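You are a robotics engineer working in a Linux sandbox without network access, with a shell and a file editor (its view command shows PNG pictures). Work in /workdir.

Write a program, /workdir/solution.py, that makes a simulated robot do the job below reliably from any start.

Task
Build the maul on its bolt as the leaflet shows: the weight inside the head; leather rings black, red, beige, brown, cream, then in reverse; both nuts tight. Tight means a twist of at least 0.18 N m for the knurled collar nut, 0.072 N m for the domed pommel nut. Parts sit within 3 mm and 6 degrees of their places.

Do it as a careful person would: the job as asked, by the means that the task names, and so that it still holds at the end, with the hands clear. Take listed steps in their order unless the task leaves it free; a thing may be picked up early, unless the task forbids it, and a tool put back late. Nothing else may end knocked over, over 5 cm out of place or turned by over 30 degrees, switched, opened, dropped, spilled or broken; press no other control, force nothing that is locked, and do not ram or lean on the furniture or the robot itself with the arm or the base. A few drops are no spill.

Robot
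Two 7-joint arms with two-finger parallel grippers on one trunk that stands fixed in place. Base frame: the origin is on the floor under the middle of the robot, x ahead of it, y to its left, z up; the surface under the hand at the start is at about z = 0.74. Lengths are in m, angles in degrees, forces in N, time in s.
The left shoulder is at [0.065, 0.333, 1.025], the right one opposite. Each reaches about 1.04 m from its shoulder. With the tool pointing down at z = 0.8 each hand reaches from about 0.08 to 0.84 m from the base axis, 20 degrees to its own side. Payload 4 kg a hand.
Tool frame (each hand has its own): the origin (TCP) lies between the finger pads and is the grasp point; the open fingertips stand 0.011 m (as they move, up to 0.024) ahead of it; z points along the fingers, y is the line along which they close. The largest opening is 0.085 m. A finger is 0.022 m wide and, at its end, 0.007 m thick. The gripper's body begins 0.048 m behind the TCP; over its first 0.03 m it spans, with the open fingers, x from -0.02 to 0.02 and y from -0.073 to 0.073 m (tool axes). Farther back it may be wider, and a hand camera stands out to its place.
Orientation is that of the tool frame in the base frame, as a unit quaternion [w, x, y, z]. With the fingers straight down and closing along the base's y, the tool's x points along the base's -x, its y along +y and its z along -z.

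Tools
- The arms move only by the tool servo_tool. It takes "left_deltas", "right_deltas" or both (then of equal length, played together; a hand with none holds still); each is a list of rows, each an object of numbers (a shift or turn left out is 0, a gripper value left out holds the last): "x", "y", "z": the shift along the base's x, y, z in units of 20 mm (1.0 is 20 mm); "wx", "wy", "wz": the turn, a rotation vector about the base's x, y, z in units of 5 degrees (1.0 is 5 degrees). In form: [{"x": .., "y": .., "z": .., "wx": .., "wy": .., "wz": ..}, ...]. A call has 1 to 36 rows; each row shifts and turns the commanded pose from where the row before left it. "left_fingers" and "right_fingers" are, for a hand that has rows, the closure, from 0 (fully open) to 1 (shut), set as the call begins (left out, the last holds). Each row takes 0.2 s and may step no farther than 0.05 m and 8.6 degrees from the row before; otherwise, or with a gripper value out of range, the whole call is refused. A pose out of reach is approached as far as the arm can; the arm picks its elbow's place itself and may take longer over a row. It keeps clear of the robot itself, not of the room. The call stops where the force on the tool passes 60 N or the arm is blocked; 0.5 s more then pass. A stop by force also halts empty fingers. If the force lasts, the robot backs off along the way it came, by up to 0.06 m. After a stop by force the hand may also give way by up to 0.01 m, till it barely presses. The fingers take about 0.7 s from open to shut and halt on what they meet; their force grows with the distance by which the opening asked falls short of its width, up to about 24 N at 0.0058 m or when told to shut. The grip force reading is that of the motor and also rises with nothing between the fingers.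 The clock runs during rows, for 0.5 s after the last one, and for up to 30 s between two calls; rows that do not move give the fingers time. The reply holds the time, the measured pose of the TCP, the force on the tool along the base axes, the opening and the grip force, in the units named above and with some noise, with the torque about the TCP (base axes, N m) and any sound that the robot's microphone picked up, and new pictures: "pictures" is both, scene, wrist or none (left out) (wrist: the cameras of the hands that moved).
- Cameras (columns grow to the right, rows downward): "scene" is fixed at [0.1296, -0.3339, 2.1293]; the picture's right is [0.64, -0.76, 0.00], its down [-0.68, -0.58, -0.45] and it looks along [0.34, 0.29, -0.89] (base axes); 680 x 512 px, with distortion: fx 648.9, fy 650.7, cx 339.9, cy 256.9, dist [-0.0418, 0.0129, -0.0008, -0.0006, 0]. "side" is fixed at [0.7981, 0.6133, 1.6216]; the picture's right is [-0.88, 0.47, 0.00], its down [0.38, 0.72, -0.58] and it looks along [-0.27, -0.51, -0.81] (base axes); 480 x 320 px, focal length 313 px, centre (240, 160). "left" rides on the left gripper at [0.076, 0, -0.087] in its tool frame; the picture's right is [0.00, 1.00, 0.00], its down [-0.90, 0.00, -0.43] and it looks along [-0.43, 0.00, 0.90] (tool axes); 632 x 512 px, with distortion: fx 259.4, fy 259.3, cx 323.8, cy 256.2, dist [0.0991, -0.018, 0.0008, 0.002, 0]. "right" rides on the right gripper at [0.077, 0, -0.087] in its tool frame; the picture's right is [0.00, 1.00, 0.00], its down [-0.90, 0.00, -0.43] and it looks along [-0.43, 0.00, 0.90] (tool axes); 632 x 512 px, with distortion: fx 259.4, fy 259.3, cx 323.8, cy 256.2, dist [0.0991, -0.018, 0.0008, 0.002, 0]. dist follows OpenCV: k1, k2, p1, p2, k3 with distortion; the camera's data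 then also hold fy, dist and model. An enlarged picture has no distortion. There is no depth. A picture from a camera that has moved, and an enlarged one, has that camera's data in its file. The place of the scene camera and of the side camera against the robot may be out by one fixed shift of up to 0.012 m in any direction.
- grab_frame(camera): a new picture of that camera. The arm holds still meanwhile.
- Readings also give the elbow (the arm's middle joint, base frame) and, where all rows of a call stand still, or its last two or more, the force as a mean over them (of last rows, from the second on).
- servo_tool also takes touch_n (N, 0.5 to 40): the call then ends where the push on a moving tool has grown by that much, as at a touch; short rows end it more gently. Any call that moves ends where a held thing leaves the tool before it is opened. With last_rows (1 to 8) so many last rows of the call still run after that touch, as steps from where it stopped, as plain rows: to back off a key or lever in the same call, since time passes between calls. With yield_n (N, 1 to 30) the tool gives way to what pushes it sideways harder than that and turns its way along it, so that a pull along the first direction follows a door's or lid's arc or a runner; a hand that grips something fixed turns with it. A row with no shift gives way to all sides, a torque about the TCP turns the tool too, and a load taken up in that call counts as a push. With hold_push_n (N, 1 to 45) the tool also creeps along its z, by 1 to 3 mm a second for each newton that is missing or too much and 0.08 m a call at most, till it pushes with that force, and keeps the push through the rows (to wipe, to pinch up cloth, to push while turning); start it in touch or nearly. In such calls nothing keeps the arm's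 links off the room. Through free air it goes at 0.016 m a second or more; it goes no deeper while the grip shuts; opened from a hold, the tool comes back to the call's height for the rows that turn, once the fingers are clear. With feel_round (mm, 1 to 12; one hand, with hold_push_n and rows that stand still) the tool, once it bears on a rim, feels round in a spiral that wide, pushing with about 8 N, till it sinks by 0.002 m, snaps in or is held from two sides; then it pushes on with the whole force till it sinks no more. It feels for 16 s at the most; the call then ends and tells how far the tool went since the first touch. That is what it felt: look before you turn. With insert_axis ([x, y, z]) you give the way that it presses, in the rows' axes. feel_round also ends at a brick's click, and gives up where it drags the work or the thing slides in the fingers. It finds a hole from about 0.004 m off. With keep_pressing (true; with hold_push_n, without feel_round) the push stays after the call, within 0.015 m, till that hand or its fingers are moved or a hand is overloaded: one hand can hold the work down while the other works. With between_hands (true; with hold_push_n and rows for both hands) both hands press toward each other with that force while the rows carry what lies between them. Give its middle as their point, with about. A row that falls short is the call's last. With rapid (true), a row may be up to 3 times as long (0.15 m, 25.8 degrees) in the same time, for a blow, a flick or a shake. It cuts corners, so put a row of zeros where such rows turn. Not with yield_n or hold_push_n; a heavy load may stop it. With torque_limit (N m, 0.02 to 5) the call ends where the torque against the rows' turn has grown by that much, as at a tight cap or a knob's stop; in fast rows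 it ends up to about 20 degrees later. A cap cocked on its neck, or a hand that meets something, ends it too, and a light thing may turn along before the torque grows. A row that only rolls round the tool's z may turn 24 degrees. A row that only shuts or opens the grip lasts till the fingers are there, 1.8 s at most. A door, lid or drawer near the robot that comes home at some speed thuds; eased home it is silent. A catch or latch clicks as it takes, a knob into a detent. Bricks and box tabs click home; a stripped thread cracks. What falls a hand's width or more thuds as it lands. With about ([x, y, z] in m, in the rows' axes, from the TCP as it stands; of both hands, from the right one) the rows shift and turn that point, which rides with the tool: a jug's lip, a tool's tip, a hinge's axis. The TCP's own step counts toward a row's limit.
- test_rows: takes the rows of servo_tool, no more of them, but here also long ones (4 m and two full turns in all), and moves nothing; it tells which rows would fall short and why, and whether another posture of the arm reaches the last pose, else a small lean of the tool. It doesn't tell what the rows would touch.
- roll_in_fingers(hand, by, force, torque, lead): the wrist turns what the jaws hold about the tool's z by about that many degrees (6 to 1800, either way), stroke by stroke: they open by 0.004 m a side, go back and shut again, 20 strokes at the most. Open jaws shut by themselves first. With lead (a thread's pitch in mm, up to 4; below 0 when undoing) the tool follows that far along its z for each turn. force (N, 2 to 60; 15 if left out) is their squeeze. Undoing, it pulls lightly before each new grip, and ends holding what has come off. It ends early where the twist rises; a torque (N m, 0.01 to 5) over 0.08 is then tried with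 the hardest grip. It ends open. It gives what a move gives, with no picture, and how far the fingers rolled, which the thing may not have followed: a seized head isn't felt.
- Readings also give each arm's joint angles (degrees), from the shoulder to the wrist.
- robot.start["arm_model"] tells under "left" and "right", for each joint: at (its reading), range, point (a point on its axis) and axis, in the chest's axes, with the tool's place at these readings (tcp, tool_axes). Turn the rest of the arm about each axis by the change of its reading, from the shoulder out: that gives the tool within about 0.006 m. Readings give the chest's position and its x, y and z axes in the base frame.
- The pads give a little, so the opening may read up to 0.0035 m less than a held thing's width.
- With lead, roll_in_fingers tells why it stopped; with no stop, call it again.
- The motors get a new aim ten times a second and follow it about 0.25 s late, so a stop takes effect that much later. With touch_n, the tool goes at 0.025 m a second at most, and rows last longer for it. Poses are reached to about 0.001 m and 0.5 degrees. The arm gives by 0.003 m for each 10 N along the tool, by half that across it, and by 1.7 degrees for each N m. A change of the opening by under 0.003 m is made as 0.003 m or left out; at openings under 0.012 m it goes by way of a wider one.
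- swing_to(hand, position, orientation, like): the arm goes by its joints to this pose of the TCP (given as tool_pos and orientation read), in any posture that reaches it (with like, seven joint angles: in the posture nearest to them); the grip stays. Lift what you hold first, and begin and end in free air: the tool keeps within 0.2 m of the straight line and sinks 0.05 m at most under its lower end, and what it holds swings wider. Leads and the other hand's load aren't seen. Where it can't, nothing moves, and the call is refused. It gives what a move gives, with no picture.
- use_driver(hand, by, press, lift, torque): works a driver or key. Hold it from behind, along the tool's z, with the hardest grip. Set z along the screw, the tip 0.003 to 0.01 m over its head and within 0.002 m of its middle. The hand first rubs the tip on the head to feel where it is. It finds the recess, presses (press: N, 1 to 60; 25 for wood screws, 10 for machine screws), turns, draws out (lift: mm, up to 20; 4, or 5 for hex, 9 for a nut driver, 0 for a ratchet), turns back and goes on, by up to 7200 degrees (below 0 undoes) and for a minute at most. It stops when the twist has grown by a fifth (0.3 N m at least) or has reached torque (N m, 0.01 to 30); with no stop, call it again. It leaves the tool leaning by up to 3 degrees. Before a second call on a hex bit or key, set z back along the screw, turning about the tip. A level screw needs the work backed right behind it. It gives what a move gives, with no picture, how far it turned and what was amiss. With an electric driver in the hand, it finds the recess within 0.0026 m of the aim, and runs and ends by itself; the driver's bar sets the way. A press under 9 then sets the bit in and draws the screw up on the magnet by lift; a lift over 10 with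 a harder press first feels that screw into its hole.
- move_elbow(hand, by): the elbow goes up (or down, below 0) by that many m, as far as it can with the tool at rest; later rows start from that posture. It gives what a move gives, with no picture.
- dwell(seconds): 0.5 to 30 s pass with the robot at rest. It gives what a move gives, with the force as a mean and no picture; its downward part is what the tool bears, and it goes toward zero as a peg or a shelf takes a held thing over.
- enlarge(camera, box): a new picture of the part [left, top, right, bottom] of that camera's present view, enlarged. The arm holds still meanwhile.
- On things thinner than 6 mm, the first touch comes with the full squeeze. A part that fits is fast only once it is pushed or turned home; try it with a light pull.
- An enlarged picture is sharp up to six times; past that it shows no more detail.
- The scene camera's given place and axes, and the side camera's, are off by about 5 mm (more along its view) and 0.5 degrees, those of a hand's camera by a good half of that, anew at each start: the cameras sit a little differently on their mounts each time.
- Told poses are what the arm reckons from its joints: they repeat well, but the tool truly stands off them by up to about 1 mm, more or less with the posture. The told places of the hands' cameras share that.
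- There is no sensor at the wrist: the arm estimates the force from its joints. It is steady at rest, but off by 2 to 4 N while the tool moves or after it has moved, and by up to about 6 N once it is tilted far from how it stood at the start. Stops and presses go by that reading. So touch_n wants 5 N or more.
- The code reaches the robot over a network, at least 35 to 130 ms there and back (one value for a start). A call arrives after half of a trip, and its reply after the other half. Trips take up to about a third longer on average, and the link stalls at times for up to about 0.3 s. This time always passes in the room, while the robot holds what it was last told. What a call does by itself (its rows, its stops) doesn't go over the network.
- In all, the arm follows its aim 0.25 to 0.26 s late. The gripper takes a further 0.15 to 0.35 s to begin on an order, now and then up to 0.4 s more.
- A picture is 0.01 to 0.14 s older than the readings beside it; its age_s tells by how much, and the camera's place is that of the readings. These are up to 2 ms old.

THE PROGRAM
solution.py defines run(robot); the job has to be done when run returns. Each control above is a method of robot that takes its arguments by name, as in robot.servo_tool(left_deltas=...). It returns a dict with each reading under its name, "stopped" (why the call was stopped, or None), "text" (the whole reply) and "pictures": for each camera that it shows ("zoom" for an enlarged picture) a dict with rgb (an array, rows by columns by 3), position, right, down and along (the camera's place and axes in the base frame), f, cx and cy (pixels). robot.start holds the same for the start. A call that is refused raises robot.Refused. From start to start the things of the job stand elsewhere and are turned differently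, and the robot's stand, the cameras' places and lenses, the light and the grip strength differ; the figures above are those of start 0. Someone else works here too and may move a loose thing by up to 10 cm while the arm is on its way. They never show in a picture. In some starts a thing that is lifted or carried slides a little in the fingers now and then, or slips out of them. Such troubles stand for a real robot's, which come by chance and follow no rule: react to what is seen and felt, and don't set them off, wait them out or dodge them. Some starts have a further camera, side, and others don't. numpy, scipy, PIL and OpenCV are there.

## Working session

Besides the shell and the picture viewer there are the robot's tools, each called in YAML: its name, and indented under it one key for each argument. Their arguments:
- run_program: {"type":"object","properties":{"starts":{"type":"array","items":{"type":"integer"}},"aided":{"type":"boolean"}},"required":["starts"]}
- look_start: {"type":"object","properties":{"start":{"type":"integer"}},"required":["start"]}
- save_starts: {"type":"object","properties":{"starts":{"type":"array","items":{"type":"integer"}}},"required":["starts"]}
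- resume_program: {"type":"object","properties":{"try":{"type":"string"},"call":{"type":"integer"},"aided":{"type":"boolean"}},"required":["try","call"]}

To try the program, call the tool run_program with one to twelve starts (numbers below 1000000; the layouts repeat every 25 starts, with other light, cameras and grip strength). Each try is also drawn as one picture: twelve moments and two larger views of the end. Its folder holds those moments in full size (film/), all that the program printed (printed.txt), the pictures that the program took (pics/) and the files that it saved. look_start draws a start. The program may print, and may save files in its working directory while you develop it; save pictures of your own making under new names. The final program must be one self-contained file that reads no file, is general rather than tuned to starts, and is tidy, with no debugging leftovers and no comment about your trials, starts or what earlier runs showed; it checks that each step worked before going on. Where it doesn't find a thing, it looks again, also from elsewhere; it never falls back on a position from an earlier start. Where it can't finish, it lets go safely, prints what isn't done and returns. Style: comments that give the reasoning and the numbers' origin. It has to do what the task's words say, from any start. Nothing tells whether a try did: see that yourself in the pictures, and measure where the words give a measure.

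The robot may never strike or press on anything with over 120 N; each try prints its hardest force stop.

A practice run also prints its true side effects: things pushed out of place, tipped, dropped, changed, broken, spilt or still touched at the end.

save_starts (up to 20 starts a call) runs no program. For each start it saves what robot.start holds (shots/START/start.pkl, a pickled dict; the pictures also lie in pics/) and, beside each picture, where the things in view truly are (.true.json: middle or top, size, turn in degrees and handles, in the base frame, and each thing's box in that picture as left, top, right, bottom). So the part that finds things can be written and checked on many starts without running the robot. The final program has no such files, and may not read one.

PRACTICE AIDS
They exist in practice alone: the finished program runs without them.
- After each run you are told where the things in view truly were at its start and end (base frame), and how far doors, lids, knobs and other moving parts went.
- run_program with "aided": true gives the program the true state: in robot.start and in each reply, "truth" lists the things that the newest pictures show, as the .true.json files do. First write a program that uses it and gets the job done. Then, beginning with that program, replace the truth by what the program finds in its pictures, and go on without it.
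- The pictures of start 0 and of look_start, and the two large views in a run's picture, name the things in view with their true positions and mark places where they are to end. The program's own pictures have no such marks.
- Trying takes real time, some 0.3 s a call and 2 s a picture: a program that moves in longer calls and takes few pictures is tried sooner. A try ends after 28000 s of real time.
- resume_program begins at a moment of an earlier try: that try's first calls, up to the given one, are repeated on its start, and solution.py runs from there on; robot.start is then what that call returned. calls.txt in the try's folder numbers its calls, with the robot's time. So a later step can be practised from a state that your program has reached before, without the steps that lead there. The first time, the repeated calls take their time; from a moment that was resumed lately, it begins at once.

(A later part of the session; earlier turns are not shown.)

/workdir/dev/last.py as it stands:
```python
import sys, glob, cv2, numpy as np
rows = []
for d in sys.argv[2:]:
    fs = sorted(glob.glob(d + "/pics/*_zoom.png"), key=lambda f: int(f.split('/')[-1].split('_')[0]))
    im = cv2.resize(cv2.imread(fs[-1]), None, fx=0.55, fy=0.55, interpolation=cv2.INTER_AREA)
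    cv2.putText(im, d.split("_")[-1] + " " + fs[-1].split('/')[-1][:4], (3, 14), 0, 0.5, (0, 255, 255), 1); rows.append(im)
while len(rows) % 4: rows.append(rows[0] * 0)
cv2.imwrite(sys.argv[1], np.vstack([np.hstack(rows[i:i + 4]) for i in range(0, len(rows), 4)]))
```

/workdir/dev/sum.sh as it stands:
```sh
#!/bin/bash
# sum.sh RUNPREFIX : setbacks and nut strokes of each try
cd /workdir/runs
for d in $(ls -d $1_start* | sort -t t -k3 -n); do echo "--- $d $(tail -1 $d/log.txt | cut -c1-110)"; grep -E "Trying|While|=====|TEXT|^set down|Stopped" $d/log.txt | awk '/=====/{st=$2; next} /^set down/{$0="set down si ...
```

run_program:
  starts: [30001,30102,30206,30309,30410,30512,30615,30716,30819,30920,31022,31124]

```text
start 30001: the program ran to its end; ended at 1601 s after 966 calls; force stops 0; side effects: none; picture: runs/067_start30001/film.png
truly, at the start (base frame, m): brass head plate middle [0.625, 0.375, 0.759], turned -90.0 degrees; nylon head middle [0.734, 0.385, 0.774], turned -5.0 degrees; brass head plate middle [0.715, 0.295, 0.759], turned -90.0 degrees; steel weight middle [0.726, 0.188, 0.774], turned -1.0 degrees; black leather ring middle [0.484, -0.122, 0.751], turned -131.0 degrees; red leather ring middle [0.457, 0.331, 0.745], turned -33.0 degrees; beige leather ring middle [0.659, -0.129, 0.753], turned -95.0 degrees; brown leather ring middle [0.652, 0.255, 0.753], turned -137.0 degrees; cream leather ring middle [0.646, -0.253, 0.753], turned -41.0 degrees; cream leather ring middle [0.537, 0.403, 0.753], turned -61.0 degrees; brown leather ring middle [0.492, -0.362, 0.751], turned 125.0 degrees; beige leather ring middle [0.619, -0.367, 0.751], turned -148.0 degrees; red leather ring middle [0.333, -0.101, 0.745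], turned -67.0 degrees; black leather ring middle [0.375, 0.375, 0.745], turned -39.0 degrees; butt washer middle [0.625, -0.315, 0.758], turned -90.0 degrees; knurled collar nut middle [0.571, 0.171, 0.754], turned -89.0 degrees
truly, at the end (base frame, m): brass head plate middle [0.625, 0.03, 0.767], turned -126.0 degrees; nylon head middle [0.625, 0.029, 0.796], turned -40.0 degrees; brass head plate middle [0.625, 0.029, 0.825], turned -117.0 degrees; steel weight middle [0.625, 0.029, 0.796], turned -20.0 degrees; black leather ring middle [0.625, 0.03, 0.934], turned 112.0 degrees; red leather ring middle [0.625, 0.03, 0.855], turned -125.0 degrees; beige leather ring middle [0.625, 0.03, 0.915], turned -92.0 degrees; brown leather ring middle [0.625, 0.03, 0.875], turned -164.0 degrees; cream leather ring middle [0.625, 0.03, 0.885], turned -7.0 degrees; cream leather ring middle [0.625, 0.03, 0.895], turned -104.0 degrees; brown leather ring middle [0.625, 0.03, 0.905], turned -124.0 degrees; beige leather ring middle [0.625, 0.03, 0.865], turned -57.0 degrees; red leather ring middle [0.625, 0.03, 0.924], turned -164.0 degrees; black leather ring middle [0.625, 0.029, 0.845], turned -150.0 degrees; butt washer middle [0.625, 0.029, 0.942], turned -77.0 degrees; knurled collar nut middle [0.625, 0.03, 0.834], turned -118.0 degrees
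The maul is built and both nuts are tight.

start 30102: the program ran to its end; ended at 1598 s after 955 calls; force stops 0; side effects: none; picture: runs/067_start30102/film.png
truly, at the start (base frame, m): brass head plate middle [0.625, 0.258, 0.759], turned -87.0 degrees; nylon head middle [0.735, 0.265, 0.774], turned -121.0 degrees; brass head plate middle [0.718, 0.182, 0.759], turned -87.0 degrees; steel weight middle [0.568, 0.162, 0.774], turned 112.0 degrees; black leather ring middle [0.506, -0.467, 0.753], turned -18.0 degrees; red leather ring middle [0.495, 0.254, 0.753], turned 148.0 degrees; beige leather ring middle [0.663, -0.28, 0.753], turned -57.0 degrees; brown leather ring middle [0.604, 0.104, 0.753], turned 152.0 degrees; cream leather ring middle [0.599, -0.351, 0.753], turned -101.0 degrees; cream leather ring middle [0.488, 0.114, 0.75], turned -88.0 degrees; brown leather ring middle [0.37, -0.248, 0.745], turned -128.0 degrees; beige leather ring middle [0.73, -0.331, 0.753], turned 64.0 degrees; red leather ring middle [0.505, -0.236, 0.753], turned -143.0 degrees; black leather ring middle [0.444, 0.172, 0.745], turned 166.0 degrees; butt washer middle [0.62, -0.427, 0.758], turned -84.0 degrees; knurled collar nut middle [0.737, 0.067, 0.754], turned -4.0 degrees
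truly, at the end (base frame, m): brass head plate middle [0.625, -0.07, 0.825], turned -120.0 degrees; nylon head middle [0.625, -0.07, 0.796], turned -155.0 degrees; brass head plate middle [0.625, -0.07, 0.767], turned -128.0 degrees; steel weight middle [0.625, -0.07, 0.796], turned 93.0 degrees; black leather ring middle [0.625, -0.07, 0.934], turned -55.0 degrees; red leather ring middle [0.625, -0.07, 0.855], turned 43.0 degrees; beige leather ring middle [0.625, -0.071, 0.915], turned -82.0 degrees; brown leather ring middle [0.625, -0.07, 0.875], turned 130.0 degrees; cream leather ring middle [0.625, -0.07, 0.885], turned -84.0 degrees; cream leather ring middle [0.625, -0.071, 0.895], turned -3.0 degrees; brown leather ring middle [0.625, -0.071, 0.905], turned 154.0 degrees; beige leather ring middle [0.625, -0.07, 0.865], turned 82.0 degrees; red leather ring middle [0.625, -0.07, 0.925], turned -102.0 degrees; black leather ring middle [0.625, -0.07, 0.845], turned 90.0 degrees; butt washer middle [0.625, -0.07, 0.942], turned -71.0 degrees; knurled collar nut middle [0.625, -0.07, 0.834], turned -27.0 degrees
The maul is built and both nuts are tight.

start 30206: the program ran to its end; ended at 1709 s after 968 calls; force stops 0; side effects: none; picture: runs/067_start30206/film.png
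truly, at the start (base frame, m): brass head plate middle [0.625, 0.325, 0.759], turned -90.0 degrees; nylon head middle [0.715, 0.325, 0.774], turned -90.0 degrees; brass head plate middle [0.715, 0.245, 0.759], turned -90.0 degrees; steel weight middle [0.57, 0.155, 0.774], turned 65.0 degrees; black leather ring middle [0.412, -0.362, 0.745], turned 12.0 degrees; red leather ring middle [0.371, 0.161, 0.745], turned 148.0 degrees; beige leather ring middle [0.622, -0.181, 0.753], turned 38.0 degrees; brown leather ring middle [0.668, 0.122, 0.753], turned 146.0 degrees; cream leather ring middle [0.684, -0.321, 0.753], turned 71.0 degrees; cream leather ring middle [0.536, 0.281, 0.753], turned -135.0 degrees; brown leather ring middle [0.519, -0.309, 0.753], turned -102.0 degrees; beige leather ring middle [0.717, -0.384, 0.753], turned -121.0 degrees; red leather ring middle [0.541, -0.374, 0.753], turned -20.0 degrees; black leather ring middle [0.353, 0.272, 0.745], turned 118.0 degrees; butt washer middle [0.629, -0.362, 0.758], turned -89.0 degrees; knurled collar nut middle [0.583, 0.225, 0.754], turned -84.0 degrees
truly, at the end (base frame, m): brass head plate middle [0.625, -0.019, 0.825], turned -124.0 degrees; nylon head middle [0.625, -0.02, 0.796], turned -122.0 degrees; brass head plate middle [0.625, -0.02, 0.767], turned -132.0 degrees; steel weight middle [0.625, -0.02, 0.796], turned 50.0 degrees; black leather ring middle [0.626, -0.02, 0.845], turned 119.0 degrees; red leather ring middle [0.625, -0.02, 0.855], turned -142.0 degrees; beige leather ring middle [0.625, -0.02, 0.865], turned 48.0 degrees; brown leather ring middle [0.625, -0.02, 0.905], turned 138.0 degrees; cream leather ring middle [0.625, -0.02, 0.885], turned 106.0 degrees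; cream leather ring middle [0.625, -0.02, 0.895], turned -170.0 degrees; brown leather ring middle [0.626, -0.02, 0.875], turned -128.0 degrees; beige leather ring middle [0.625, -0.02, 0.914], turned -100.0 degrees; red leather ring middle [0.625, -0.02, 0.924], turned 60.0 degrees; black leather ring middle [0.625, -0.021, 0.934], turned 158.0 degrees; butt washer middle [0.625, -0.02, 0.942], turned -72.0 degrees; knurled collar nut middle [0.625, -0.02, 0.834], turned -124.0 degrees
The maul is built and both nuts are tight.

start 30309: the program ran to its end; ended at 1685 s after 1020 calls; force stops 0; side effects: none; picture: runs/067_start30309/film.png
truly, at the start (base frame, m): brass head plate middle [0.625, 0.375, 0.759], turned -90.0 degrees; nylon head middle [0.746, 0.365, 0.774], turned 17.0 degrees; brass head plate middle [0.715, 0.295, 0.759], turned -90.0 degrees; steel weight middle [0.642, 0.187, 0.774], turned -85.0 degrees; black leather ring middle [0.5, -0.2, 0.753], turned 105.0 degrees; red leather ring middle [0.47, 0.307, 0.745], turned 24.0 degrees; beige leather ring middle [0.702, -0.328, 0.753], turned -7.0 degrees; brown leather ring middle [0.723, 0.162, 0.75], turned 158.0 degrees; cream leather ring middle [0.65, -0.203, 0.753], turned 92.0 degrees; cream leather ring middle [0.418, 0.18, 0.745], turned -170.0 degrees; brown leather ring middle [0.551, -0.314, 0.753], turned -107.0 degrees; beige leather ring middle [0.561, -0.157, 0.753], turned 146.0 degrees; red leather ring middle [0.445, -0.269, 0.745], turned -38.0 degrees; black leather ring middle [0.559, 0.411, 0.753], turned 83.0 degrees; butt washer middle [0.625, -0.315, 0.758], turned -90.0 degrees; knurled collar nut middle [0.617, 0.235, 0.754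], turned -73.0 degrees
truly, at the end (base frame, m): brass head plate middle [0.625, 0.03, 0.767], turned -128.0 degrees; nylon head middle [0.626, 0.031, 0.796], turned -17.0 degrees; brass head plate middle [0.625, 0.031, 0.825], turned -118.0 degrees; steel weight middle [0.626, 0.03, 0.796], turned -101.0 degrees; black leather ring middle [0.625, 0.03, 0.934], turned 151.0 degrees; red leather ring middle [0.625, 0.03, 0.855], turned -95.0 degrees; beige leather ring middle [0.626, 0.03, 0.865], turned -11.0 degrees; brown leather ring middle [0.625, 0.03, 0.905], turned -178.0 degrees; cream leather ring middle [0.625, 0.03, 0.885], turned 104.0 degrees; cream leather ring middle [0.625, 0.03, 0.895], turned 115.0 degrees; brown leather ring middle [0.625, 0.03, 0.875], turned -144.0 degrees; beige leather ring middle [0.625, 0.03, 0.914], turned 147.0 degrees; red leather ring middle [0.625, 0.03, 0.924], turned -89.0 degrees; black leather ring middle [0.625, 0.03, 0.845], turned 51.0 degrees; butt washer middle [0.625, 0.03, 0.942], turned -78.0 degrees; knurled collar nut middle [0.625, 0.03, 0.834], turned -110.0 degrees
The maul is built and both nuts are tight.

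start 30410: the program ran to its end; ended at 1718 s after 1014 calls; force stops 0; side effects: none; picture: runs/067_start30410/film.png
truly, at the start (base frame, m): brass head plate middle [0.625, 0.275, 0.759], turned -90.0 degrees; nylon head middle [0.725, 0.302, 0.774], turned 6.0 degrees; brass head plate middle [0.715, 0.195, 0.759], turned -90.0 degrees; steel weight middle [0.66, 0.174, 0.774], turned 5.0 degrees; black leather ring middle [0.421, -0.301, 0.745], turned 135.0 degrees; red leather ring middle [0.405, 0.067, 0.745], turned 124.0 degrees; beige leather ring middle [0.769, -0.375, 0.75], turned 122.0 degrees; brown leather ring middle [0.733, 0.101, 0.753], turned 55.0 degrees; cream leather ring middle [0.726, -0.269, 0.753], turned -124.0 degrees; cream leather ring middle [0.558, 0.299, 0.753], turned -38.0 degrees; brown leather ring middle [0.511, -0.467, 0.751], turned 178.0 degrees; beige leather ring middle [0.597, -0.271, 0.753], turned 141.0 degrees; red leather ring middle [0.445, -0.415, 0.745], turned -111.0 degrees; black leather ring middle [0.48, 0.254, 0.75], turned 81.0 degrees; butt washer middle [0.625, -0.415, 0.758], turned -90.0 degrees; knurled collar nut middle [0.588, 0.195, 0.754], turned -34.0 degrees
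truly, at the end (base frame, m): brass head plate middle [0.625, -0.07, 0.825], turned -124.0 degrees; nylon head middle [0.625, -0.07, 0.796], turned -32.0 degrees; brass head plate middle [0.625, -0.071, 0.767], turned -118.0 degrees; steel weight middle [0.625, -0.07, 0.796], turned -18.0 degrees; black leather ring middle [0.625, -0.07, 0.845], turned 75.0 degrees; red leather ring middle [0.625, -0.07, 0.925], turned 166.0 degrees; beige leather ring middle [0.625, -0.07, 0.915], turned 132.0 degrees; brown leather ring middle [0.625, -0.07, 0.875], turned 29.0 degrees; cream leather ring middle [0.625, -0.07, 0.895], turned -117.0 degrees; cream leather ring middle [0.625, -0.07, 0.885], turned -80.0 degrees; brown leather ring middle [0.625, -0.07, 0.905], turned -111.0 degrees; beige leather ring middle [0.625, -0.07, 0.865], turned 151.0 degrees; red leather ring middle [0.625, -0.07, 0.855], turned -21.0 degrees; black leather ring middle [0.625, -0.07, 0.934], turned 174.0 degrees; butt washer middle [0.625, -0.07, 0.942], turned -84.0 degrees; knurled collar nut middle [0.625, -0.07, 0.834], turned -65.0 degrees
The maul is built and both nuts are tight.

start 30512: the program ran to its end; ended at 1715 s after 1008 calls; force stops 0; side effects: none; picture: runs/067_start30512/film.png
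truly, at the start (base frame, m): brass head plate middle [0.625, 0.325, 0.759], turned -90.0 degrees; nylon head middle [0.752, 0.377, 0.771], turned -2.0 degrees; brass head plate middle [0.715, 0.245, 0.759], turned -90.0 degrees; steel weight middle [0.708, 0.087, 0.755], turned 179.0 degrees; black leather ring middle [0.384, -0.277, 0.745], turned 93.0 degrees; red leather ring middle [0.522, 0.307, 0.753], turned -133.0 degrees; beige leather ring middle [0.703, -0.182, 0.753], turned 157.0 degrees; brown leather ring middle [0.638, 0.138, 0.753], turned 134.0 degrees; cream leather ring middle [0.648, -0.171, 0.753], turned 0.0 degrees; cream leather ring middle [0.449, 0.243, 0.745], turned -84.0 degrees; brown leather ring middle [0.479, -0.165, 0.75], turned 51.0 degrees; beige leather ring middle [0.567, -0.351, 0.753], turned -154.0 degrees; red leather ring middle [0.486, -0.244, 0.752], turned 67.0 degrees; black leather ring middle [0.493, 0.164, 0.753], turned 99.0 degrees; butt washer middle [0.625, -0.365, 0.758], turned -90.0 degrees; knurled collar nut middle [0.626, 0.266, 0.754], turned -116.0 degrees
truly, at the end (base frame, m): brass head plate middle [0.625, -0.021, 0.825], turned 159.0 degrees; nylon head middle [0.625, -0.02, 0.796], turned -85.0 degrees; brass head plate middle [0.625, -0.02, 0.767], turned -115.0 degrees; steel weight middle [0.625, -0.02, 0.796], turned 28.0 degrees; black leather ring middle [0.625, -0.02, 0.934], turned 165.0 degrees; red leather ring middle [0.624, -0.02, 0.855], turned -167.0 degrees; beige leather ring middle [0.625, -0.02, 0.915], turned 159.0 degrees; brown leather ring middle [0.625, -0.02, 0.905], turned 109.0 degrees; cream leather ring middle [0.625, -0.02, 0.885], turned 7.0 degrees; cream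 leather ring middle [0.625, -0.02, 0.895], turned -174.0 degrees; brown leather ring middle [0.625, -0.02, 0.875], turned -64.0 degrees; beige leather ring middle [0.625, -0.02, 0.865], turned -129.0 degrees; red leather ring middle [0.624, -0.02, 0.925], turned -12.0 degrees; black leather ring middle [0.625, -0.02, 0.845], turned 85.0 degrees; butt washer middle [0.625, -0.02, 0.942], turned -72.0 degrees; knurled collar nut middle [0.625, -0.02, 0.834], turned -163.0 degrees
The maul is built and both nuts are tight.

start 30615: the program ran to its end; ended at 1635 s after 939 calls; force stops 0; side effects: none; picture: runs/067_start30615/film.png
truly, at the start (base frame, m): brass head plate middle [0.675, 0.225, 0.759], turned -90.0 degrees; nylon head middle [0.824, 0.269, 0.771], turned 159.0 degrees; brass head plate middle [0.765, 0.145, 0.759], turned -90.0 degrees; steel weight middle [0.722, -0.015, 0.755], turned -176.0 degrees; black leather ring middle [0.416, -0.304, 0.745], turned -130.0 degrees; red leather ring middle [0.598, 0.032, 0.753], turned -101.0 degrees; beige leather ring middle [0.788, -0.296, 0.753], turned 89.0 degrees; brown leather ring middle [0.787, 0.054, 0.753], turned -91.0 degrees; cream leather ring middle [0.678, -0.427, 0.753], turned 144.0 degrees; cream leather ring middle [0.46, 0.085, 0.745], turned -175.0 degrees; brown leather ring middle [0.48, -0.258, 0.745], turned -31.0 degrees; beige leather ring middle [0.623, -0.279, 0.753], turned -30.0 degrees; red leather ring middle [0.408, -0.396, 0.745], turned 165.0 degrees; black leather ring middle [0.579, 0.139, 0.753], turned -118.0 degrees; butt washer middle [0.682, -0.484, 0.758], turned -90.0 degrees; knurled collar nut middle [0.646, 0.152, 0.754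], turned -86.0 degrees
truly, at the end (base frame, m): brass head plate middle [0.675, -0.12, 0.767], turned -119.0 degrees; nylon head middle [0.675, -0.121, 0.796], turned 95.0 degrees; brass head plate middle [0.675, -0.121, 0.825], turned -115.0 degrees; steel weight middle [0.675, -0.121, 0.796], turned 42.0 degrees; black leather ring middle [0.675, -0.12, 0.845], turned 166.0 degrees; red leather ring middle [0.675, -0.12, 0.924], turned -140.0 degrees; beige leather ring middle [0.675, -0.12, 0.914], turned 104.0 degrees; brown leather ring middle [0.675, -0.12, 0.905], turned -120.0 degrees; cream leather ring middle [0.675, -0.12, 0.885], turned 161.0 degrees; cream leather ring middle [0.675, -0.12, 0.895], turned 168.0 degrees; brown leather ring middle [0.675, -0.12, 0.875], turned -92.0 degrees; beige leather ring middle [0.675, -0.12, 0.865], turned -24.0 degrees; red leather ring middle [0.675, -0.12, 0.855], turned 113.0 degrees; black leather ring middle [0.675, -0.12, 0.934], turned -153.0 degrees; butt washer middle [0.675, -0.12, 0.942], turned -81.0 degrees; knurled collar nut middle [0.675, -0.12, 0.834], turned -126.0 degrees
The maul is built and both nuts are tight.

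start 30716: the program ran to its end; ended at 1774 s after 1052 calls; force stops 0; side effects: none; picture: runs/067_start30716/film.png
truly, at the start (base frame, m): brass head plate middle [0.633, 0.186, 0.759], turned -91.0 degrees; nylon head middle [0.708, 0.22, 0.774], turned -57.0 degrees; brass head plate middle [0.722, 0.105, 0.759], turned -91.0 degrees; steel weight middle [0.726, -0.01, 0.774], turned 39.0 degrees; black leather ring middle [0.454, -0.388, 0.745], turned -172.0 degrees; red leather ring middle [0.397, 0.149, 0.745], turned 74.0 degrees; beige leather ring middle [0.753, -0.458, 0.753], turned -142.0 degrees; brown leather ring middle [0.632, 0.051, 0.753], turned -23.0 degrees; cream leather ring middle [0.725, -0.398, 0.753], turned -123.0 degrees; cream leather ring middle [0.473, 0.089, 0.745], turned 3.0 degrees; brown leather ring middle [0.517, -0.335, 0.753], turned 146.0 degrees; beige leather ring middle [0.684, -0.456, 0.753], turned 57.0 degrees; red leather ring middle [0.393, -0.469, 0.745], turned -114.0 degrees; black leather ring middle [0.492, 0.021, 0.751], turned -106.0 degrees; butt washer middle [0.626, -0.508, 0.758], turned -92.0 degrees; knurled collar nut middle [0.57, 0.097, 0.754], turned 91.0 degrees
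truly, at the end (base frame, m): brass head plate middle [0.625, -0.17, 0.825], turned -123.0 degrees; nylon head middle [0.625, -0.17, 0.796], turned -91.0 degrees; brass head plate middle [0.625, -0.17, 0.767], turned -129.0 degrees; steel weight middle [0.625, -0.17, 0.796], turned 22.0 degrees; black leather ring middle [0.625, -0.17, 0.845], turned 151.0 degrees; red leather ring middle [0.625, -0.17, 0.924], turned -9.0 degrees; beige leather ring middle [0.625, -0.17, 0.865], turned -119.0 degrees; brown leather ring middle [0.625, -0.17, 0.905], turned -21.0 degrees; cream leather ring middle [0.625, -0.17, 0.895], turned -108.0 degrees; cream leather ring middle [0.625, -0.17, 0.885], turned -59.0 degrees; brown leather ring middle [0.625, -0.17, 0.875], turned -158.0 degrees; beige leather ring middle [0.625, -0.17, 0.915], turned 74.0 degrees; red leather ring middle [0.625, -0.17, 0.855], turned -154.0 degrees; black leather ring middle [0.625, -0.17, 0.934], turned 13.0 degrees; butt washer middle [0.625, -0.17, 0.942], turned -75.0 degrees; knurled collar nut middle [0.625, -0.17, 0.834], turned 62.0 degrees
The maul is built and both nuts are tight.

start 30819: the program ran to its end; ended at 1666 s after 1017 calls; force stops 0; side effects: none; picture: runs/067_start30819/film.png
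truly, at the start (base frame, m): brass head plate middle [0.635, 0.274, 0.759], turned -90.0 degrees; nylon head middle [0.775, 0.306, 0.772], turned 4.0 degrees; brass head plate middle [0.725, 0.194, 0.759], turned -90.0 degrees; steel weight middle [0.588, 0.12, 0.774], turned 110.0 degrees; black leather ring middle [0.501, -0.466, 0.751], turned 136.0 degrees; red leather ring middle [0.404, 0.246, 0.745], turned -76.0 degrees; beige leather ring middle [0.727, -0.212, 0.753], turned 53.0 degrees; brown leather ring middle [0.651, 0.098, 0.753], turned -68.0 degrees; cream leather ring middle [0.654, -0.307, 0.753], turned 52.0 degrees; cream leather ring middle [0.5, 0.323, 0.751], turned -125.0 degrees; brown leather ring middle [0.39, -0.24, 0.745], turned 164.0 degrees; beige leather ring middle [0.767, -0.456, 0.75], turned -80.0 degrees; red leather ring middle [0.491, -0.259, 0.753], turned 170.0 degrees; black leather ring middle [0.522, 0.25, 0.753], turned 96.0 degrees; butt washer middle [0.625, -0.415, 0.758], turned -90.0 degrees; knurled collar nut middle [0.636, 0.178, 0.754], turned 32.0 degrees
truly, at the end (base frame, m): brass head plate middle [0.625, -0.068, 0.825], turned -123.0 degrees; nylon head middle [0.624, -0.069, 0.796], turned -51.0 degrees; brass head plate middle [0.624, -0.069, 0.767], turned -120.0 degrees; black leather ring middle [0.624, -0.068, 0.934], turned -140.0 degrees; red leather ring middle [0.624, -0.069, 0.855], turned -174.0 degrees; beige leather ring middle [0.624, -0.068, 0.914], turned 59.0 degrees; brown leather ring middle [0.624, -0.068, 0.905], turned -89.0 degrees; cream leather ring middle [0.625, -0.068, 0.895], turned 66.0 degrees; cream leather ring middle [0.624, -0.068, 0.885], turned 116.0 degrees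; brown leather ring middle [0.625, -0.069, 0.875], turned -115.0 degrees; beige leather ring middle [0.624, -0.069, 0.865], turned -141.0 degrees; red leather ring middle [0.625, -0.068, 0.924], turned 130.0 degrees; black leather ring middle [0.625, -0.069, 0.845], turned 70.0 degrees; butt washer middle [0.624, -0.068, 0.942], turned -70.0 degrees; knurled collar nut middle [0.625, -0.069, 0.834], turned -11.0 degrees; domed pommel nut middle [0.625, -0.069, 0.954], turned 13.0 degrees
The maul is built and both nuts are tight.

start 30920: the program ran to its end; ended at 1644 s after 985 calls; force stops 0; side effects: none; picture: runs/067_start30920/film.png
truly, at the start (base frame, m): brass head plate middle [0.632, 0.208, 0.759], turned -92.0 degrees; nylon head middle [0.743, 0.26, 0.772], turned -62.0 degrees; brass head plate middle [0.72, 0.126, 0.759], turned -92.0 degrees; steel weight middle [0.697, 0.041, 0.774], turned -170.0 degrees; black leather ring middle [0.378, -0.332, 0.745], turned -14.0 degrees; red leather ring middle [0.391, 0.241, 0.745], turned -81.0 degrees; beige leather ring middle [0.685, -0.276, 0.753], turned -19.0 degrees; brown leather ring middle [0.605, 0.066, 0.753], turned 42.0 degrees; cream leather ring middle [0.596, -0.404, 0.753], turned 157.0 degrees; cream leather ring middle [0.421, 0.045, 0.745], turned 56.0 degrees; brown leather ring middle [0.35, -0.446, 0.745], turned 17.0 degrees; beige leather ring middle [0.68, -0.411, 0.753], turned 147.0 degrees; red leather ring middle [0.524, -0.291, 0.753], turned -31.0 degrees; black leather ring middle [0.527, 0.019, 0.753], turned 5.0 degrees; butt washer middle [0.625, -0.465, 0.758], turned -90.0 degrees; knurled collar nut middle [0.568, 0.195, 0.754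], turned 141.0 degrees
truly, at the end (base frame, m): brass head plate middle [0.625, -0.12, 0.825], turned -124.0 degrees; nylon head middle [0.625, -0.12, 0.796], turned -144.0 degrees; brass head plate middle [0.625, -0.12, 0.767], turned -117.0 degrees; black leather ring middle [0.625, -0.12, 0.845], turned -71.0 degrees; red leather ring middle [0.625, -0.12, 0.855], turned 179.0 degrees; beige leather ring middle [0.625, -0.12, 0.915], turned -15.0 degrees; brown leather ring middle [0.625, -0.12, 0.905], turned 18.0 degrees; cream leather ring middle [0.625, -0.12, 0.885], turned 178.0 degrees; cream leather ring middle [0.625, -0.12, 0.895], turned 122.0 degrees; brown leather ring middle [0.625, -0.12, 0.875], turned 128.0 degrees; beige leather ring middle [0.625, -0.12, 0.865], turned 170.0 degrees; red leather ring middle [0.625, -0.12, 0.924], turned -29.0 degrees; black leather ring middle [0.625, -0.12, 0.934], turned -14.0 degrees; butt washer middle [0.625, -0.12, 0.942], turned -76.0 degrees; knurled collar nut middle [0.625, -0.12, 0.834], turned 104.0 degrees; domed pommel nut middle [0.625, -0.12, 0.954], turned -137.0 degrees
The maul is built and both nuts are tight.

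start 31022: the program ran to its end; ended at 1726 s after 1031 calls; force stops 0; side effects: none; picture: runs/067_start31022/film.png
truly, at the start (base frame, m): brass head plate middle [0.625, 0.325, 0.759], turned -90.0 degrees; nylon head middle [0.698, 0.386, 0.771], turned 175.0 degrees; brass head plate middle [0.715, 0.245, 0.759], turned -90.0 degrees; steel weight middle [0.685, 0.184, 0.774], turned 59.0 degrees; black leather ring middle [0.439, -0.245, 0.745], turned 58.0 degrees; red leather ring middle [0.377, 0.131, 0.745], turned -28.0 degrees; beige leather ring middle [0.591, -0.312, 0.753], turned 145.0 degrees; brown leather ring middle [0.623, 0.238, 0.753], turned -120.0 degrees; cream leather ring middle [0.691, -0.376, 0.753], turned -31.0 degrees; cream leather ring middle [0.333, 0.195, 0.745], turned 76.0 degrees; brown leather ring middle [0.38, -0.258, 0.745], turned -87.0 degrees; beige leather ring middle [0.612, -0.189, 0.753], turned 44.0 degrees; red leather ring middle [0.486, -0.186, 0.751], turned -156.0 degrees; black leather ring middle [0.396, 0.348, 0.745], turned -28.0 degrees; butt washer middle [0.625, -0.365, 0.758], turned -90.0 degrees; knurled collar nut middle [0.621, 0.111, 0.751], turned 109.0 degrees
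truly, at the end (base frame, m): brass head plate middle [0.624, -0.02, 0.767], turned -125.0 degrees; nylon head middle [0.624, -0.02, 0.796], turned 119.0 degrees; brass head plate middle [0.624, -0.02, 0.825], turned -121.0 degrees; steel weight middle [0.624, -0.02, 0.796], turned 34.0 degrees; black leather ring middle [0.624, -0.02, 0.845], turned -34.0 degrees; red leather ring middle [0.624, -0.02, 0.855], turned 29.0 degrees; beige leather ring middle [0.624, -0.02, 0.865], turned 123.0 degrees; brown leather ring middle [0.624, -0.02, 0.905], turned -153.0 degrees; cream leather ring middle [0.624, -0.02, 0.885], turned -5.0 degrees; cream leather ring middle [0.624, -0.02, 0.895], turned -12.0 degrees; brown leather ring middle [0.624, -0.02, 0.875], turned -3.0 degrees; beige leather ring middle [0.624, -0.02, 0.914], turned 46.0 degrees; red leather ring middle [0.624, -0.02, 0.924], turned -98.0 degrees; black leather ring middle [0.624, -0.02, 0.934], turned -151.0 degrees; butt washer middle [0.624, -0.02, 0.942], turned -87.0 degrees; knurled collar nut middle [0.624, -0.02, 0.834], turned 114.0 degrees
The maul is built and both nuts are tight.

start 31124: the program ran to its end; ended at 1675 s after 1000 calls; force stops 0; side effects: none; picture: runs/067_start31124/film.png
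truly, at the start (base frame, m): brass head plate middle [0.625, 0.225, 0.759], turned -90.0 degrees; nylon head middle [0.771, 0.221, 0.772], turned 133.0 degrees; brass head plate middle [0.715, 0.145, 0.759], turned -90.0 degrees; steel weight middle [0.739, 0.058, 0.774], turned 122.0 degrees; black leather ring middle [0.55, -0.502, 0.753], turned 118.0 degrees; red leather ring middle [0.319, 0.215, 0.745], turned -4.0 degrees; beige leather ring middle [0.769, -0.437, 0.75], turned -51.0 degrees; brown leather ring middle [0.664, 0.027, 0.753], turned -34.0 degrees; cream leather ring middle [0.658, -0.31, 0.753], turned -53.0 degrees; cream leather ring middle [0.393, 0.04, 0.745], turned 136.0 degrees; brown leather ring middle [0.418, -0.33, 0.745], turned 56.0 degrees; beige leather ring middle [0.604, -0.393, 0.753], turned -92.0 degrees; red leather ring middle [0.364, -0.42, 0.745], turned -35.0 degrees; black leather ring middle [0.546, 0.24, 0.753], turned 101.0 degrees; butt washer middle [0.625, -0.465, 0.758], turned -90.0 degrees; knurled collar nut middle [0.631, 0.117, 0.754], turned 173.0 degrees
truly, at the end (base frame, m): brass head plate middle [0.625, -0.12, 0.825], turned -170.0 degrees; nylon head middle [0.626, -0.12, 0.796], turned 92.0 degrees; brass head plate middle [0.625, -0.119, 0.767], turned -121.0 degrees; steel weight middle [0.626, -0.12, 0.796], turned 102.0 degrees; black leather ring middle [0.625, -0.12, 0.845], turned 154.0 degrees; red leather ring middle [0.625, -0.12, 0.855], turned 68.0 degrees; beige leather ring middle [0.625, -0.12, 0.915], turned -12.0 degrees; brown leather ring middle [0.625, -0.12, 0.905], turned -42.0 degrees; cream leather ring middle [0.625, -0.12, 0.895], turned -45.0 degrees; cream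 leather ring middle [0.625, -0.12, 0.885], turned -155.0 degrees; brown leather ring middle [0.625, -0.12, 0.875], turned -7.0 degrees; beige leather ring middle [0.625, -0.12, 0.865], turned -71.0 degrees; red leather ring middle [0.625, -0.12, 0.925], turned -89.0 degrees; black leather ring middle [0.625, -0.12, 0.934], turned 58.0 degrees; butt washer middle [0.625, -0.12, 0.942], turned -76.0 degrees; knurled collar nut middle [0.625, -0.12, 0.834], turned 147.0 degrees
The maul is built and both nuts are tight.
```

```bash
cd /workdir; dev/sum.sh 067; python3 dev/last.py view/j.png runs/067_start*; grep -h "^mount" runs/067_start30001/log.txt | cut -c1-170
```

```text
--- 067_start30001 The maul is built and both nuts are tight.
| 2075/6 2133/27 2149/16 2160/10 2161/1 2163/2 2165/1 2175/10 2177/2 2182/4 | | 2015/3 2107/1 2111/4 2115/3 2135/20 2137/2 2139/1 2142/2 
--- 067_start30102 The maul is built and both nuts are tight.
| 2045/5 2056/10 2088/2 2131/13 2167/5 2176/8 2178/1 2191/13 2192/1 2195/3 | | 2098/25 2101/2 2112/11 2125/13 2126/1 2128/1 2131/3 2139/7 
--- 067_start30206 The maul is built and both nuts are tight.
   1x 2: the nylon head is no longer where it was.
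| 2050/12 2067/17 2162/5 2167/5 2170/2 2171/1 2172/1 2174/1 2175/1 2177/1 | | 2026/16 2113/26 2120/7 2123/2 2130/7 2139/8 2140/1 2142/2 
--- 067_start30309 The maul is built and both nuts are tight.
   1x 5: the fingers shut to 0.0 mm on the black ring.
   1x 6: set down side False
| 2071/2 2164/2 2166/2 2167/1 2170/2 2173/2 2175/2 2177/1 2187/10 | | 2117/16 2118/0 2120/1 2135/15 2136/0 2139/2 2140/1 2142/1 
--- 067_start30410 The maul is built and both nuts are tight.
   1x 0: set down side False
| 2096/27 2159/4 2193/3 2194/1 2196/2 2202/6 2224/21 | | 1944/21 1950/6 1955/5 1994/8 2007/12 2085/19 2099/13 2110/10 2112/1 2120/8 2129/8 2133/4 2151/17 
--- 067_start30512 The maul is built and both nuts are tight.
   1x 13: set down side False
   1x 16: TEXT heard: thud
   1x 16: the pommel nut slipped out of the fingers.
| 2156/27 2163/7 2168/4 2176/7 2207/1 2210/2 | | 1969/16 2055/25 2091/6 2104/13 2133/28 2140/7 2142/1 2144/2 2147/2 
--- 067_start30615 The maul is built and both nuts are tight.
| 2046/23 2052/5 2101/18 2123/22 2152/28 2166/14 2170/3 2172/1 2173/1 2174/1 2176/1 2184/8 | | 2135/1 2151/16 2152/0 2154/1 2156/2 2157/1 
--- 067_start30716 The maul is built and both nuts are tight.
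   1x 8: TEXT heard: thud
   1x 8: the brown ring slipped out of the fingers.
   1x 11: TEXT heard: thud
   1x 11: the brown ring slipped out of the fingers.
   1x 11: there is no room for a close look at the brown ring.
   1x 11: there was no room round the brown ring.
   1x 14: TEXT heard: thud
   1x 14: the black ring slipped out of the fingers.
| 2162/4 2164/1 2178/14 2186/8 2188/1 2208/20 | | 2047/6 2049/1 2083/4 2096/13 2101/4 2113/12 2119/6 2124/4 2126/2 2128/1 
--- 067_start30819 The maul is built and both nuts are tight.
   1x 7: TEXT heard: thud
   1x 7: the beige ring slipped out of the fingers.
   1x 8: the fingers shut to 0.0 mm on the brown ring.
| 2086/16 2100/14 2157/27 2159/2 2165/6 2179/13 2180/0 2181/1 2182/1 2184/1 | | 2104/5 2122/18 2126/3 2126/0 2128/1 2130/1 2131/0 2133/1 
--- 067_start30920 The maul is built and both nuts are tight.
   2x 2: the fingers met something beside the nylon head.
| 2168/8 2210/12 2213/3 2214/1 2228/13 | | 2017/5 2037/20 2109/12 2128/18 2131/2 2133/2 2136/2 2144/8 2146/2 
--- 067_start31022 The maul is built and both nuts are tight.
   1x 13: set down side False
   1x 16: set down side False
| 2165/5 2167/1 2170/2 2172/2 2174/2 2176/1 2178/2 2179/1 | | 2002/22 2039/6 2090/20 2095/4 2106/11 2115/8 2117/2 2119/1 2121/2 2123/1 2134/10 
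--- 067_start31124 The maul is built and both nuts are tight.
   1x 3: the brass plate slipped out of the fingers.
| 2172/11 2174/2 2208/4 2211/2 2232/21 | | 2020/7 2022/2 2107/24 2112/4 2118/6 2122/3 2140/17 2140/0 2152/11 
mount left [75.8 0.7 -87.4] shift [-0.0 0.0 -0.0] residual [0.0 0.0 -0.0]
mount right [75.3 0.2 -86.3] shift [-0.0 -0.0 -0.0] residual [-0.0 0.0 -0.0]
mount left [76.3 -0.1 -87.3] shift [0.6 0.8 0.1] residual [-0.0 -0.0 -0.1 -0.0 -0.0 0.1]
mount left [76.3 -0.2 -86.7] shift [0.5 0.8 0.7] residual [-0.0 -0.0 -0.1 0.0 0.0 0.1 -0.0 -0.0 -0.1]
mount left [76.3 -0.2 -86.9] shift [0.6 0.9 0.5] residual [-0.0 0.0 -0.0 0.0 0.1 0.2 -0.1 -0.0 -0.1 0.1 -0.1 -0.0]
mount left [76.3 -0.2 -86.5] shift [0.431 0.739 0.801] residual [-0.1 -0.1 -0.1 -0.0 -0.1 0.1 -0.0 -0.0 -0.1 0.2 -0.3 0.0 -0.1 0.4 0.2]
mount right [76.1 -0.2 -86.2] shift [0.9 0.4 0.1] residual [-0.0 -0.0 -0.0 -0.0 -0.0 0.0]
mount right [76.1 -0.2 -86.5] shift [0.8 0.4 -0.1] residual [-0.1 0.0 0.1 -0.1 -0.1 0.1 0.2 0.0 -0.2]
mount right [76.1 -0.2 -86.3] shift [0.8 0.4 0.2] residual [-0.1 0.1 0.1 -0.1 -0.1 0.2 0.2 -0.1 -0.1 -0.0 0.1 -0.2]
mount right [76.1 -0.2 -86.4] shift [0.8 0.4 0.2] residual [-0.1 0.1 0.1 -0.0 -0.1 0.2 0.2 -0.1 -0.1 -0.0 0.1 -0.2 -0.1 0.0 -0.1]
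```

View /workdir/view/j.png

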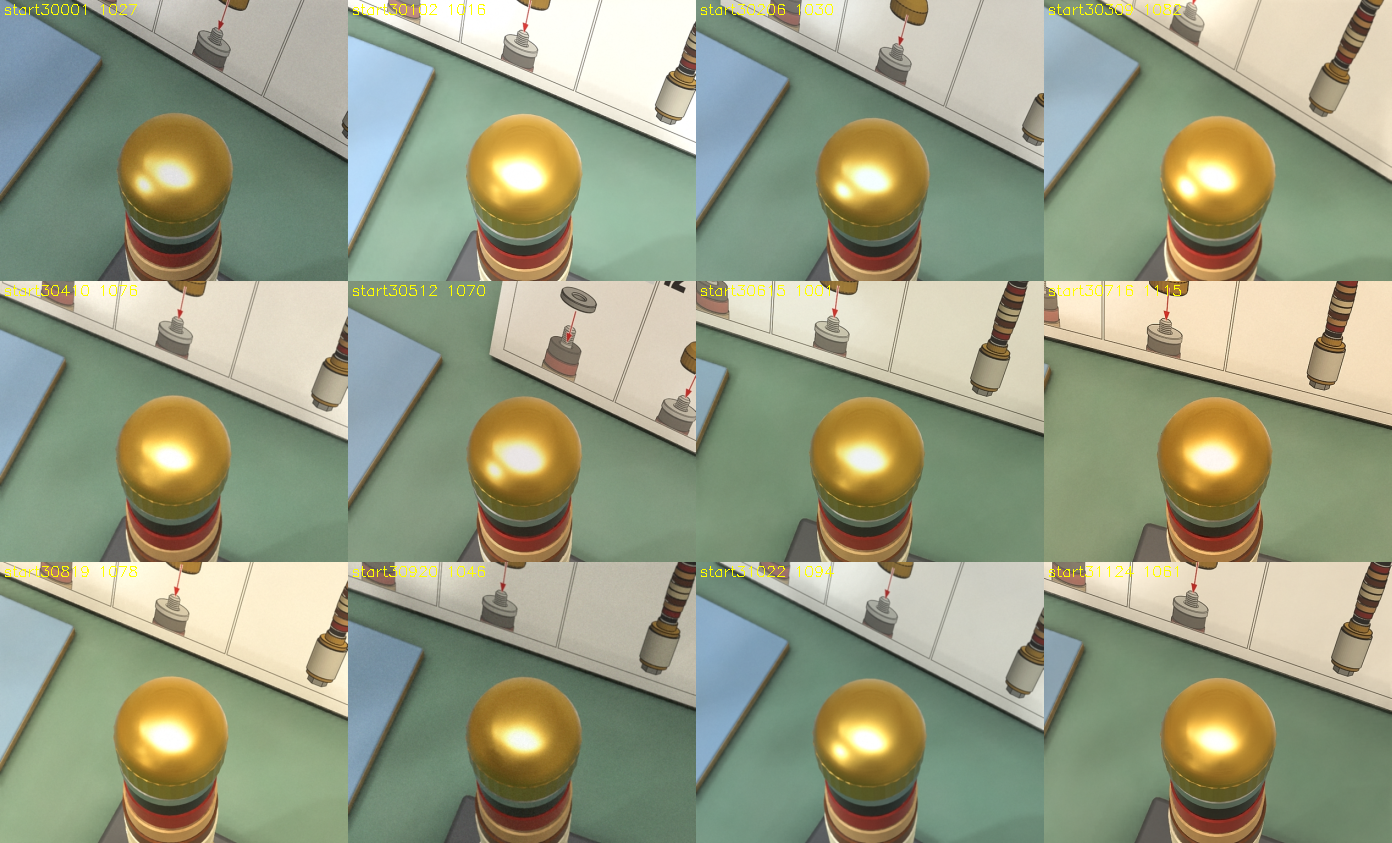

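```bash
cd /workdir; awk '/===== 2 /,/===== 3 /' runs/067_start30920/log.txt | cut -c1-210; echo; awk '/===== 11 /,/===== 12 /' runs/067_start30716/log.txt | cut -c1-190
```

```text
===== 2 nylon head 200.8 100.9
checkpoint 2 step t 200.8
identify nylon head [743.1 259.5 772.4] 17.0 0.693  colour [48.7 19.5 13.4]
closer [742.9 259.5 772.4] 16.9 0.759 
closer [743.6 259.8 772.5] 16.9 0.691 
  foot 738.1 740.0
final [743.6 259.8 772.5] 16.9 0.691 
grasp left az -10.5 lean 50 roll 0.281 overhang -21.5
left STOP stopped in row 7 (left hand): the force on the tool changed by as much as was asked; the commanded pose now li [0.738 0.270 0.817] [-0.2 -0.3 -2.2]
Trying again: the fingers met something beside the nylon head.
identify nylon head [741.6 261.6 772.0] 15.2 0.682  colour [49.8 19.4 13.3]
closer [741.6 261.4 771.9] 15.2 0.704 
closer [742.0 261.4 772.0] 15.1 0.702 
  foot 739.4 740.0
final [742.0 261.4 772.0] 15.1 0.702 
grasp left az 20.5 lean 50 roll 0.252 overhang -21.5
left STOP stopped in row 6 (left hand): the force on the tool changed by as much as was asked; the commanded pose now li [0.733 0.265 0.817] [-0.6 0.7 -0.7]
Trying again: the fingers met something beside the nylon head.
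   miss [0.3 -1.8 0.3] 6 0.22
identify nylon head [741.8 262.0 771.8] 14.9 0.693  colour [49.7 19.5 13.6]
closer [741.8 262.0 771.9] 14.8 0.713 
closer [742.2 262.7 772.0] 14.7 0.739 
  foot 738.9 740.0
final [742.2 262.7 772.0] 14.7 0.739 
grasp left az 50.7 lean 50 roll 0.179 overhang -21.5
in hand [-0.3 -0.0 -0.2] 49.7 0.715 w 0.0514 
line up [0.0 0.0 -0.0] 49.6 0.721 tip [0.1 0.1 0.0] 0.874
  lowered 976.5 short 0 F [-1.4 -0.7 -1.5] 
  lowered 869.0 short 0 F [-1.0 1.0 -1.2] 
  lowered 861.0 short 0 F [-0.8 0.3 -2.2] 
  lowered 850.6 short 0 F [-0.7 -0.4 -2.8] 
  lowered 842.6 short 0 F [-1.0 -1.8 -1.5] 
  lowered 796.7 short 0 F [0.2 -0.7 -0.4] 
on bolt [0.0 -0.0 0.4] 0.689 
===== 3 brass plate 311.7 100.9

===== 11 brown ring 1010.2 1046.6
checkpoint 11 step t 1046.6
identify brown ring [722.0 -165.3 745.0] 0 0.834  colour [-46.1 56.6 -10.0]
closer [721.3 -166.2 745.1] 0 0.877 
closer [720.7 -166.6 745.0] 0 0.886 
  foot 739.2 740.0
final [720.7 -166.6 745.0] 0 0.886 
grasp left az -45.0 lean 50 roll 1.39e-17 overhang -1.5
in hand [0.2 0.1 -0.2] 50.0 0.878 w 0.0327 
left STOP stopped in row 6 (left hand): the held thing left the tool; the commanded pose is now the measured one [0.719 -0.155 0.977] [0.1 -0.1 -0.5]
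TEXT heard: thud
Trying again: the brown ring slipped out of the fingers.
identify brown ring [713.9 -204.4 745.1] 0 0.847  colour [-45.4 56.8 -10.5]
Trying again: there is no room for a close look at the brown ring.
identify brown ring [712.1 -208.2 745.0] 0 0.861  colour [-42.2 53.6 -10.1]
closer [712.2 -207.4 745.0] 0 0.839 
closer [712.5 -207.9 745.1] 0 0.914 
  foot 740.5 740.0
final [712.5 -207.9 745.1] 0 0.914 
drag right 0.04 0 38
right STOP stopped in row 12 (right hand): the force on the tool changed by as much as was asked; the commanded pose now  [0.708 -0.213 0.775] [1.0 -1.5 3.7]
   miss [-1.3 1.1 0.2] 8 0.025
Trying again: there was no room round the brown ring.
identify brown ring [745.8 -206.9 745.0] 0 0.899  colour [-40.4 55.5 -9.5]
closer [745.8 -205.9 745.1] 0 0.854 
closer [746.4 -205.9 745.3] 0 0.892 
  foot 738.8 740.0
final [746.4 -205.9 745.3] 0 0.892 
grasp right az 30.0 lean 50 roll 0 overhang -1.5
in hand [0.3 0.0 0.4] 50.1 0.863 w 0.0327 
line up [-0.0 0.0 0.2] 50.1 0.848 tip [0.1 0.3 0.0] 0.841
  lowered 955.5 short 0 F [0.5 -0.7 3.5] 
  lowered 905.7 short 0 F [-0.3 -0.2 5.5] 
on bolt [-0.2 0.0 0.2] 0.645 
===== 12 beige ring 1091.9 1171.1
```

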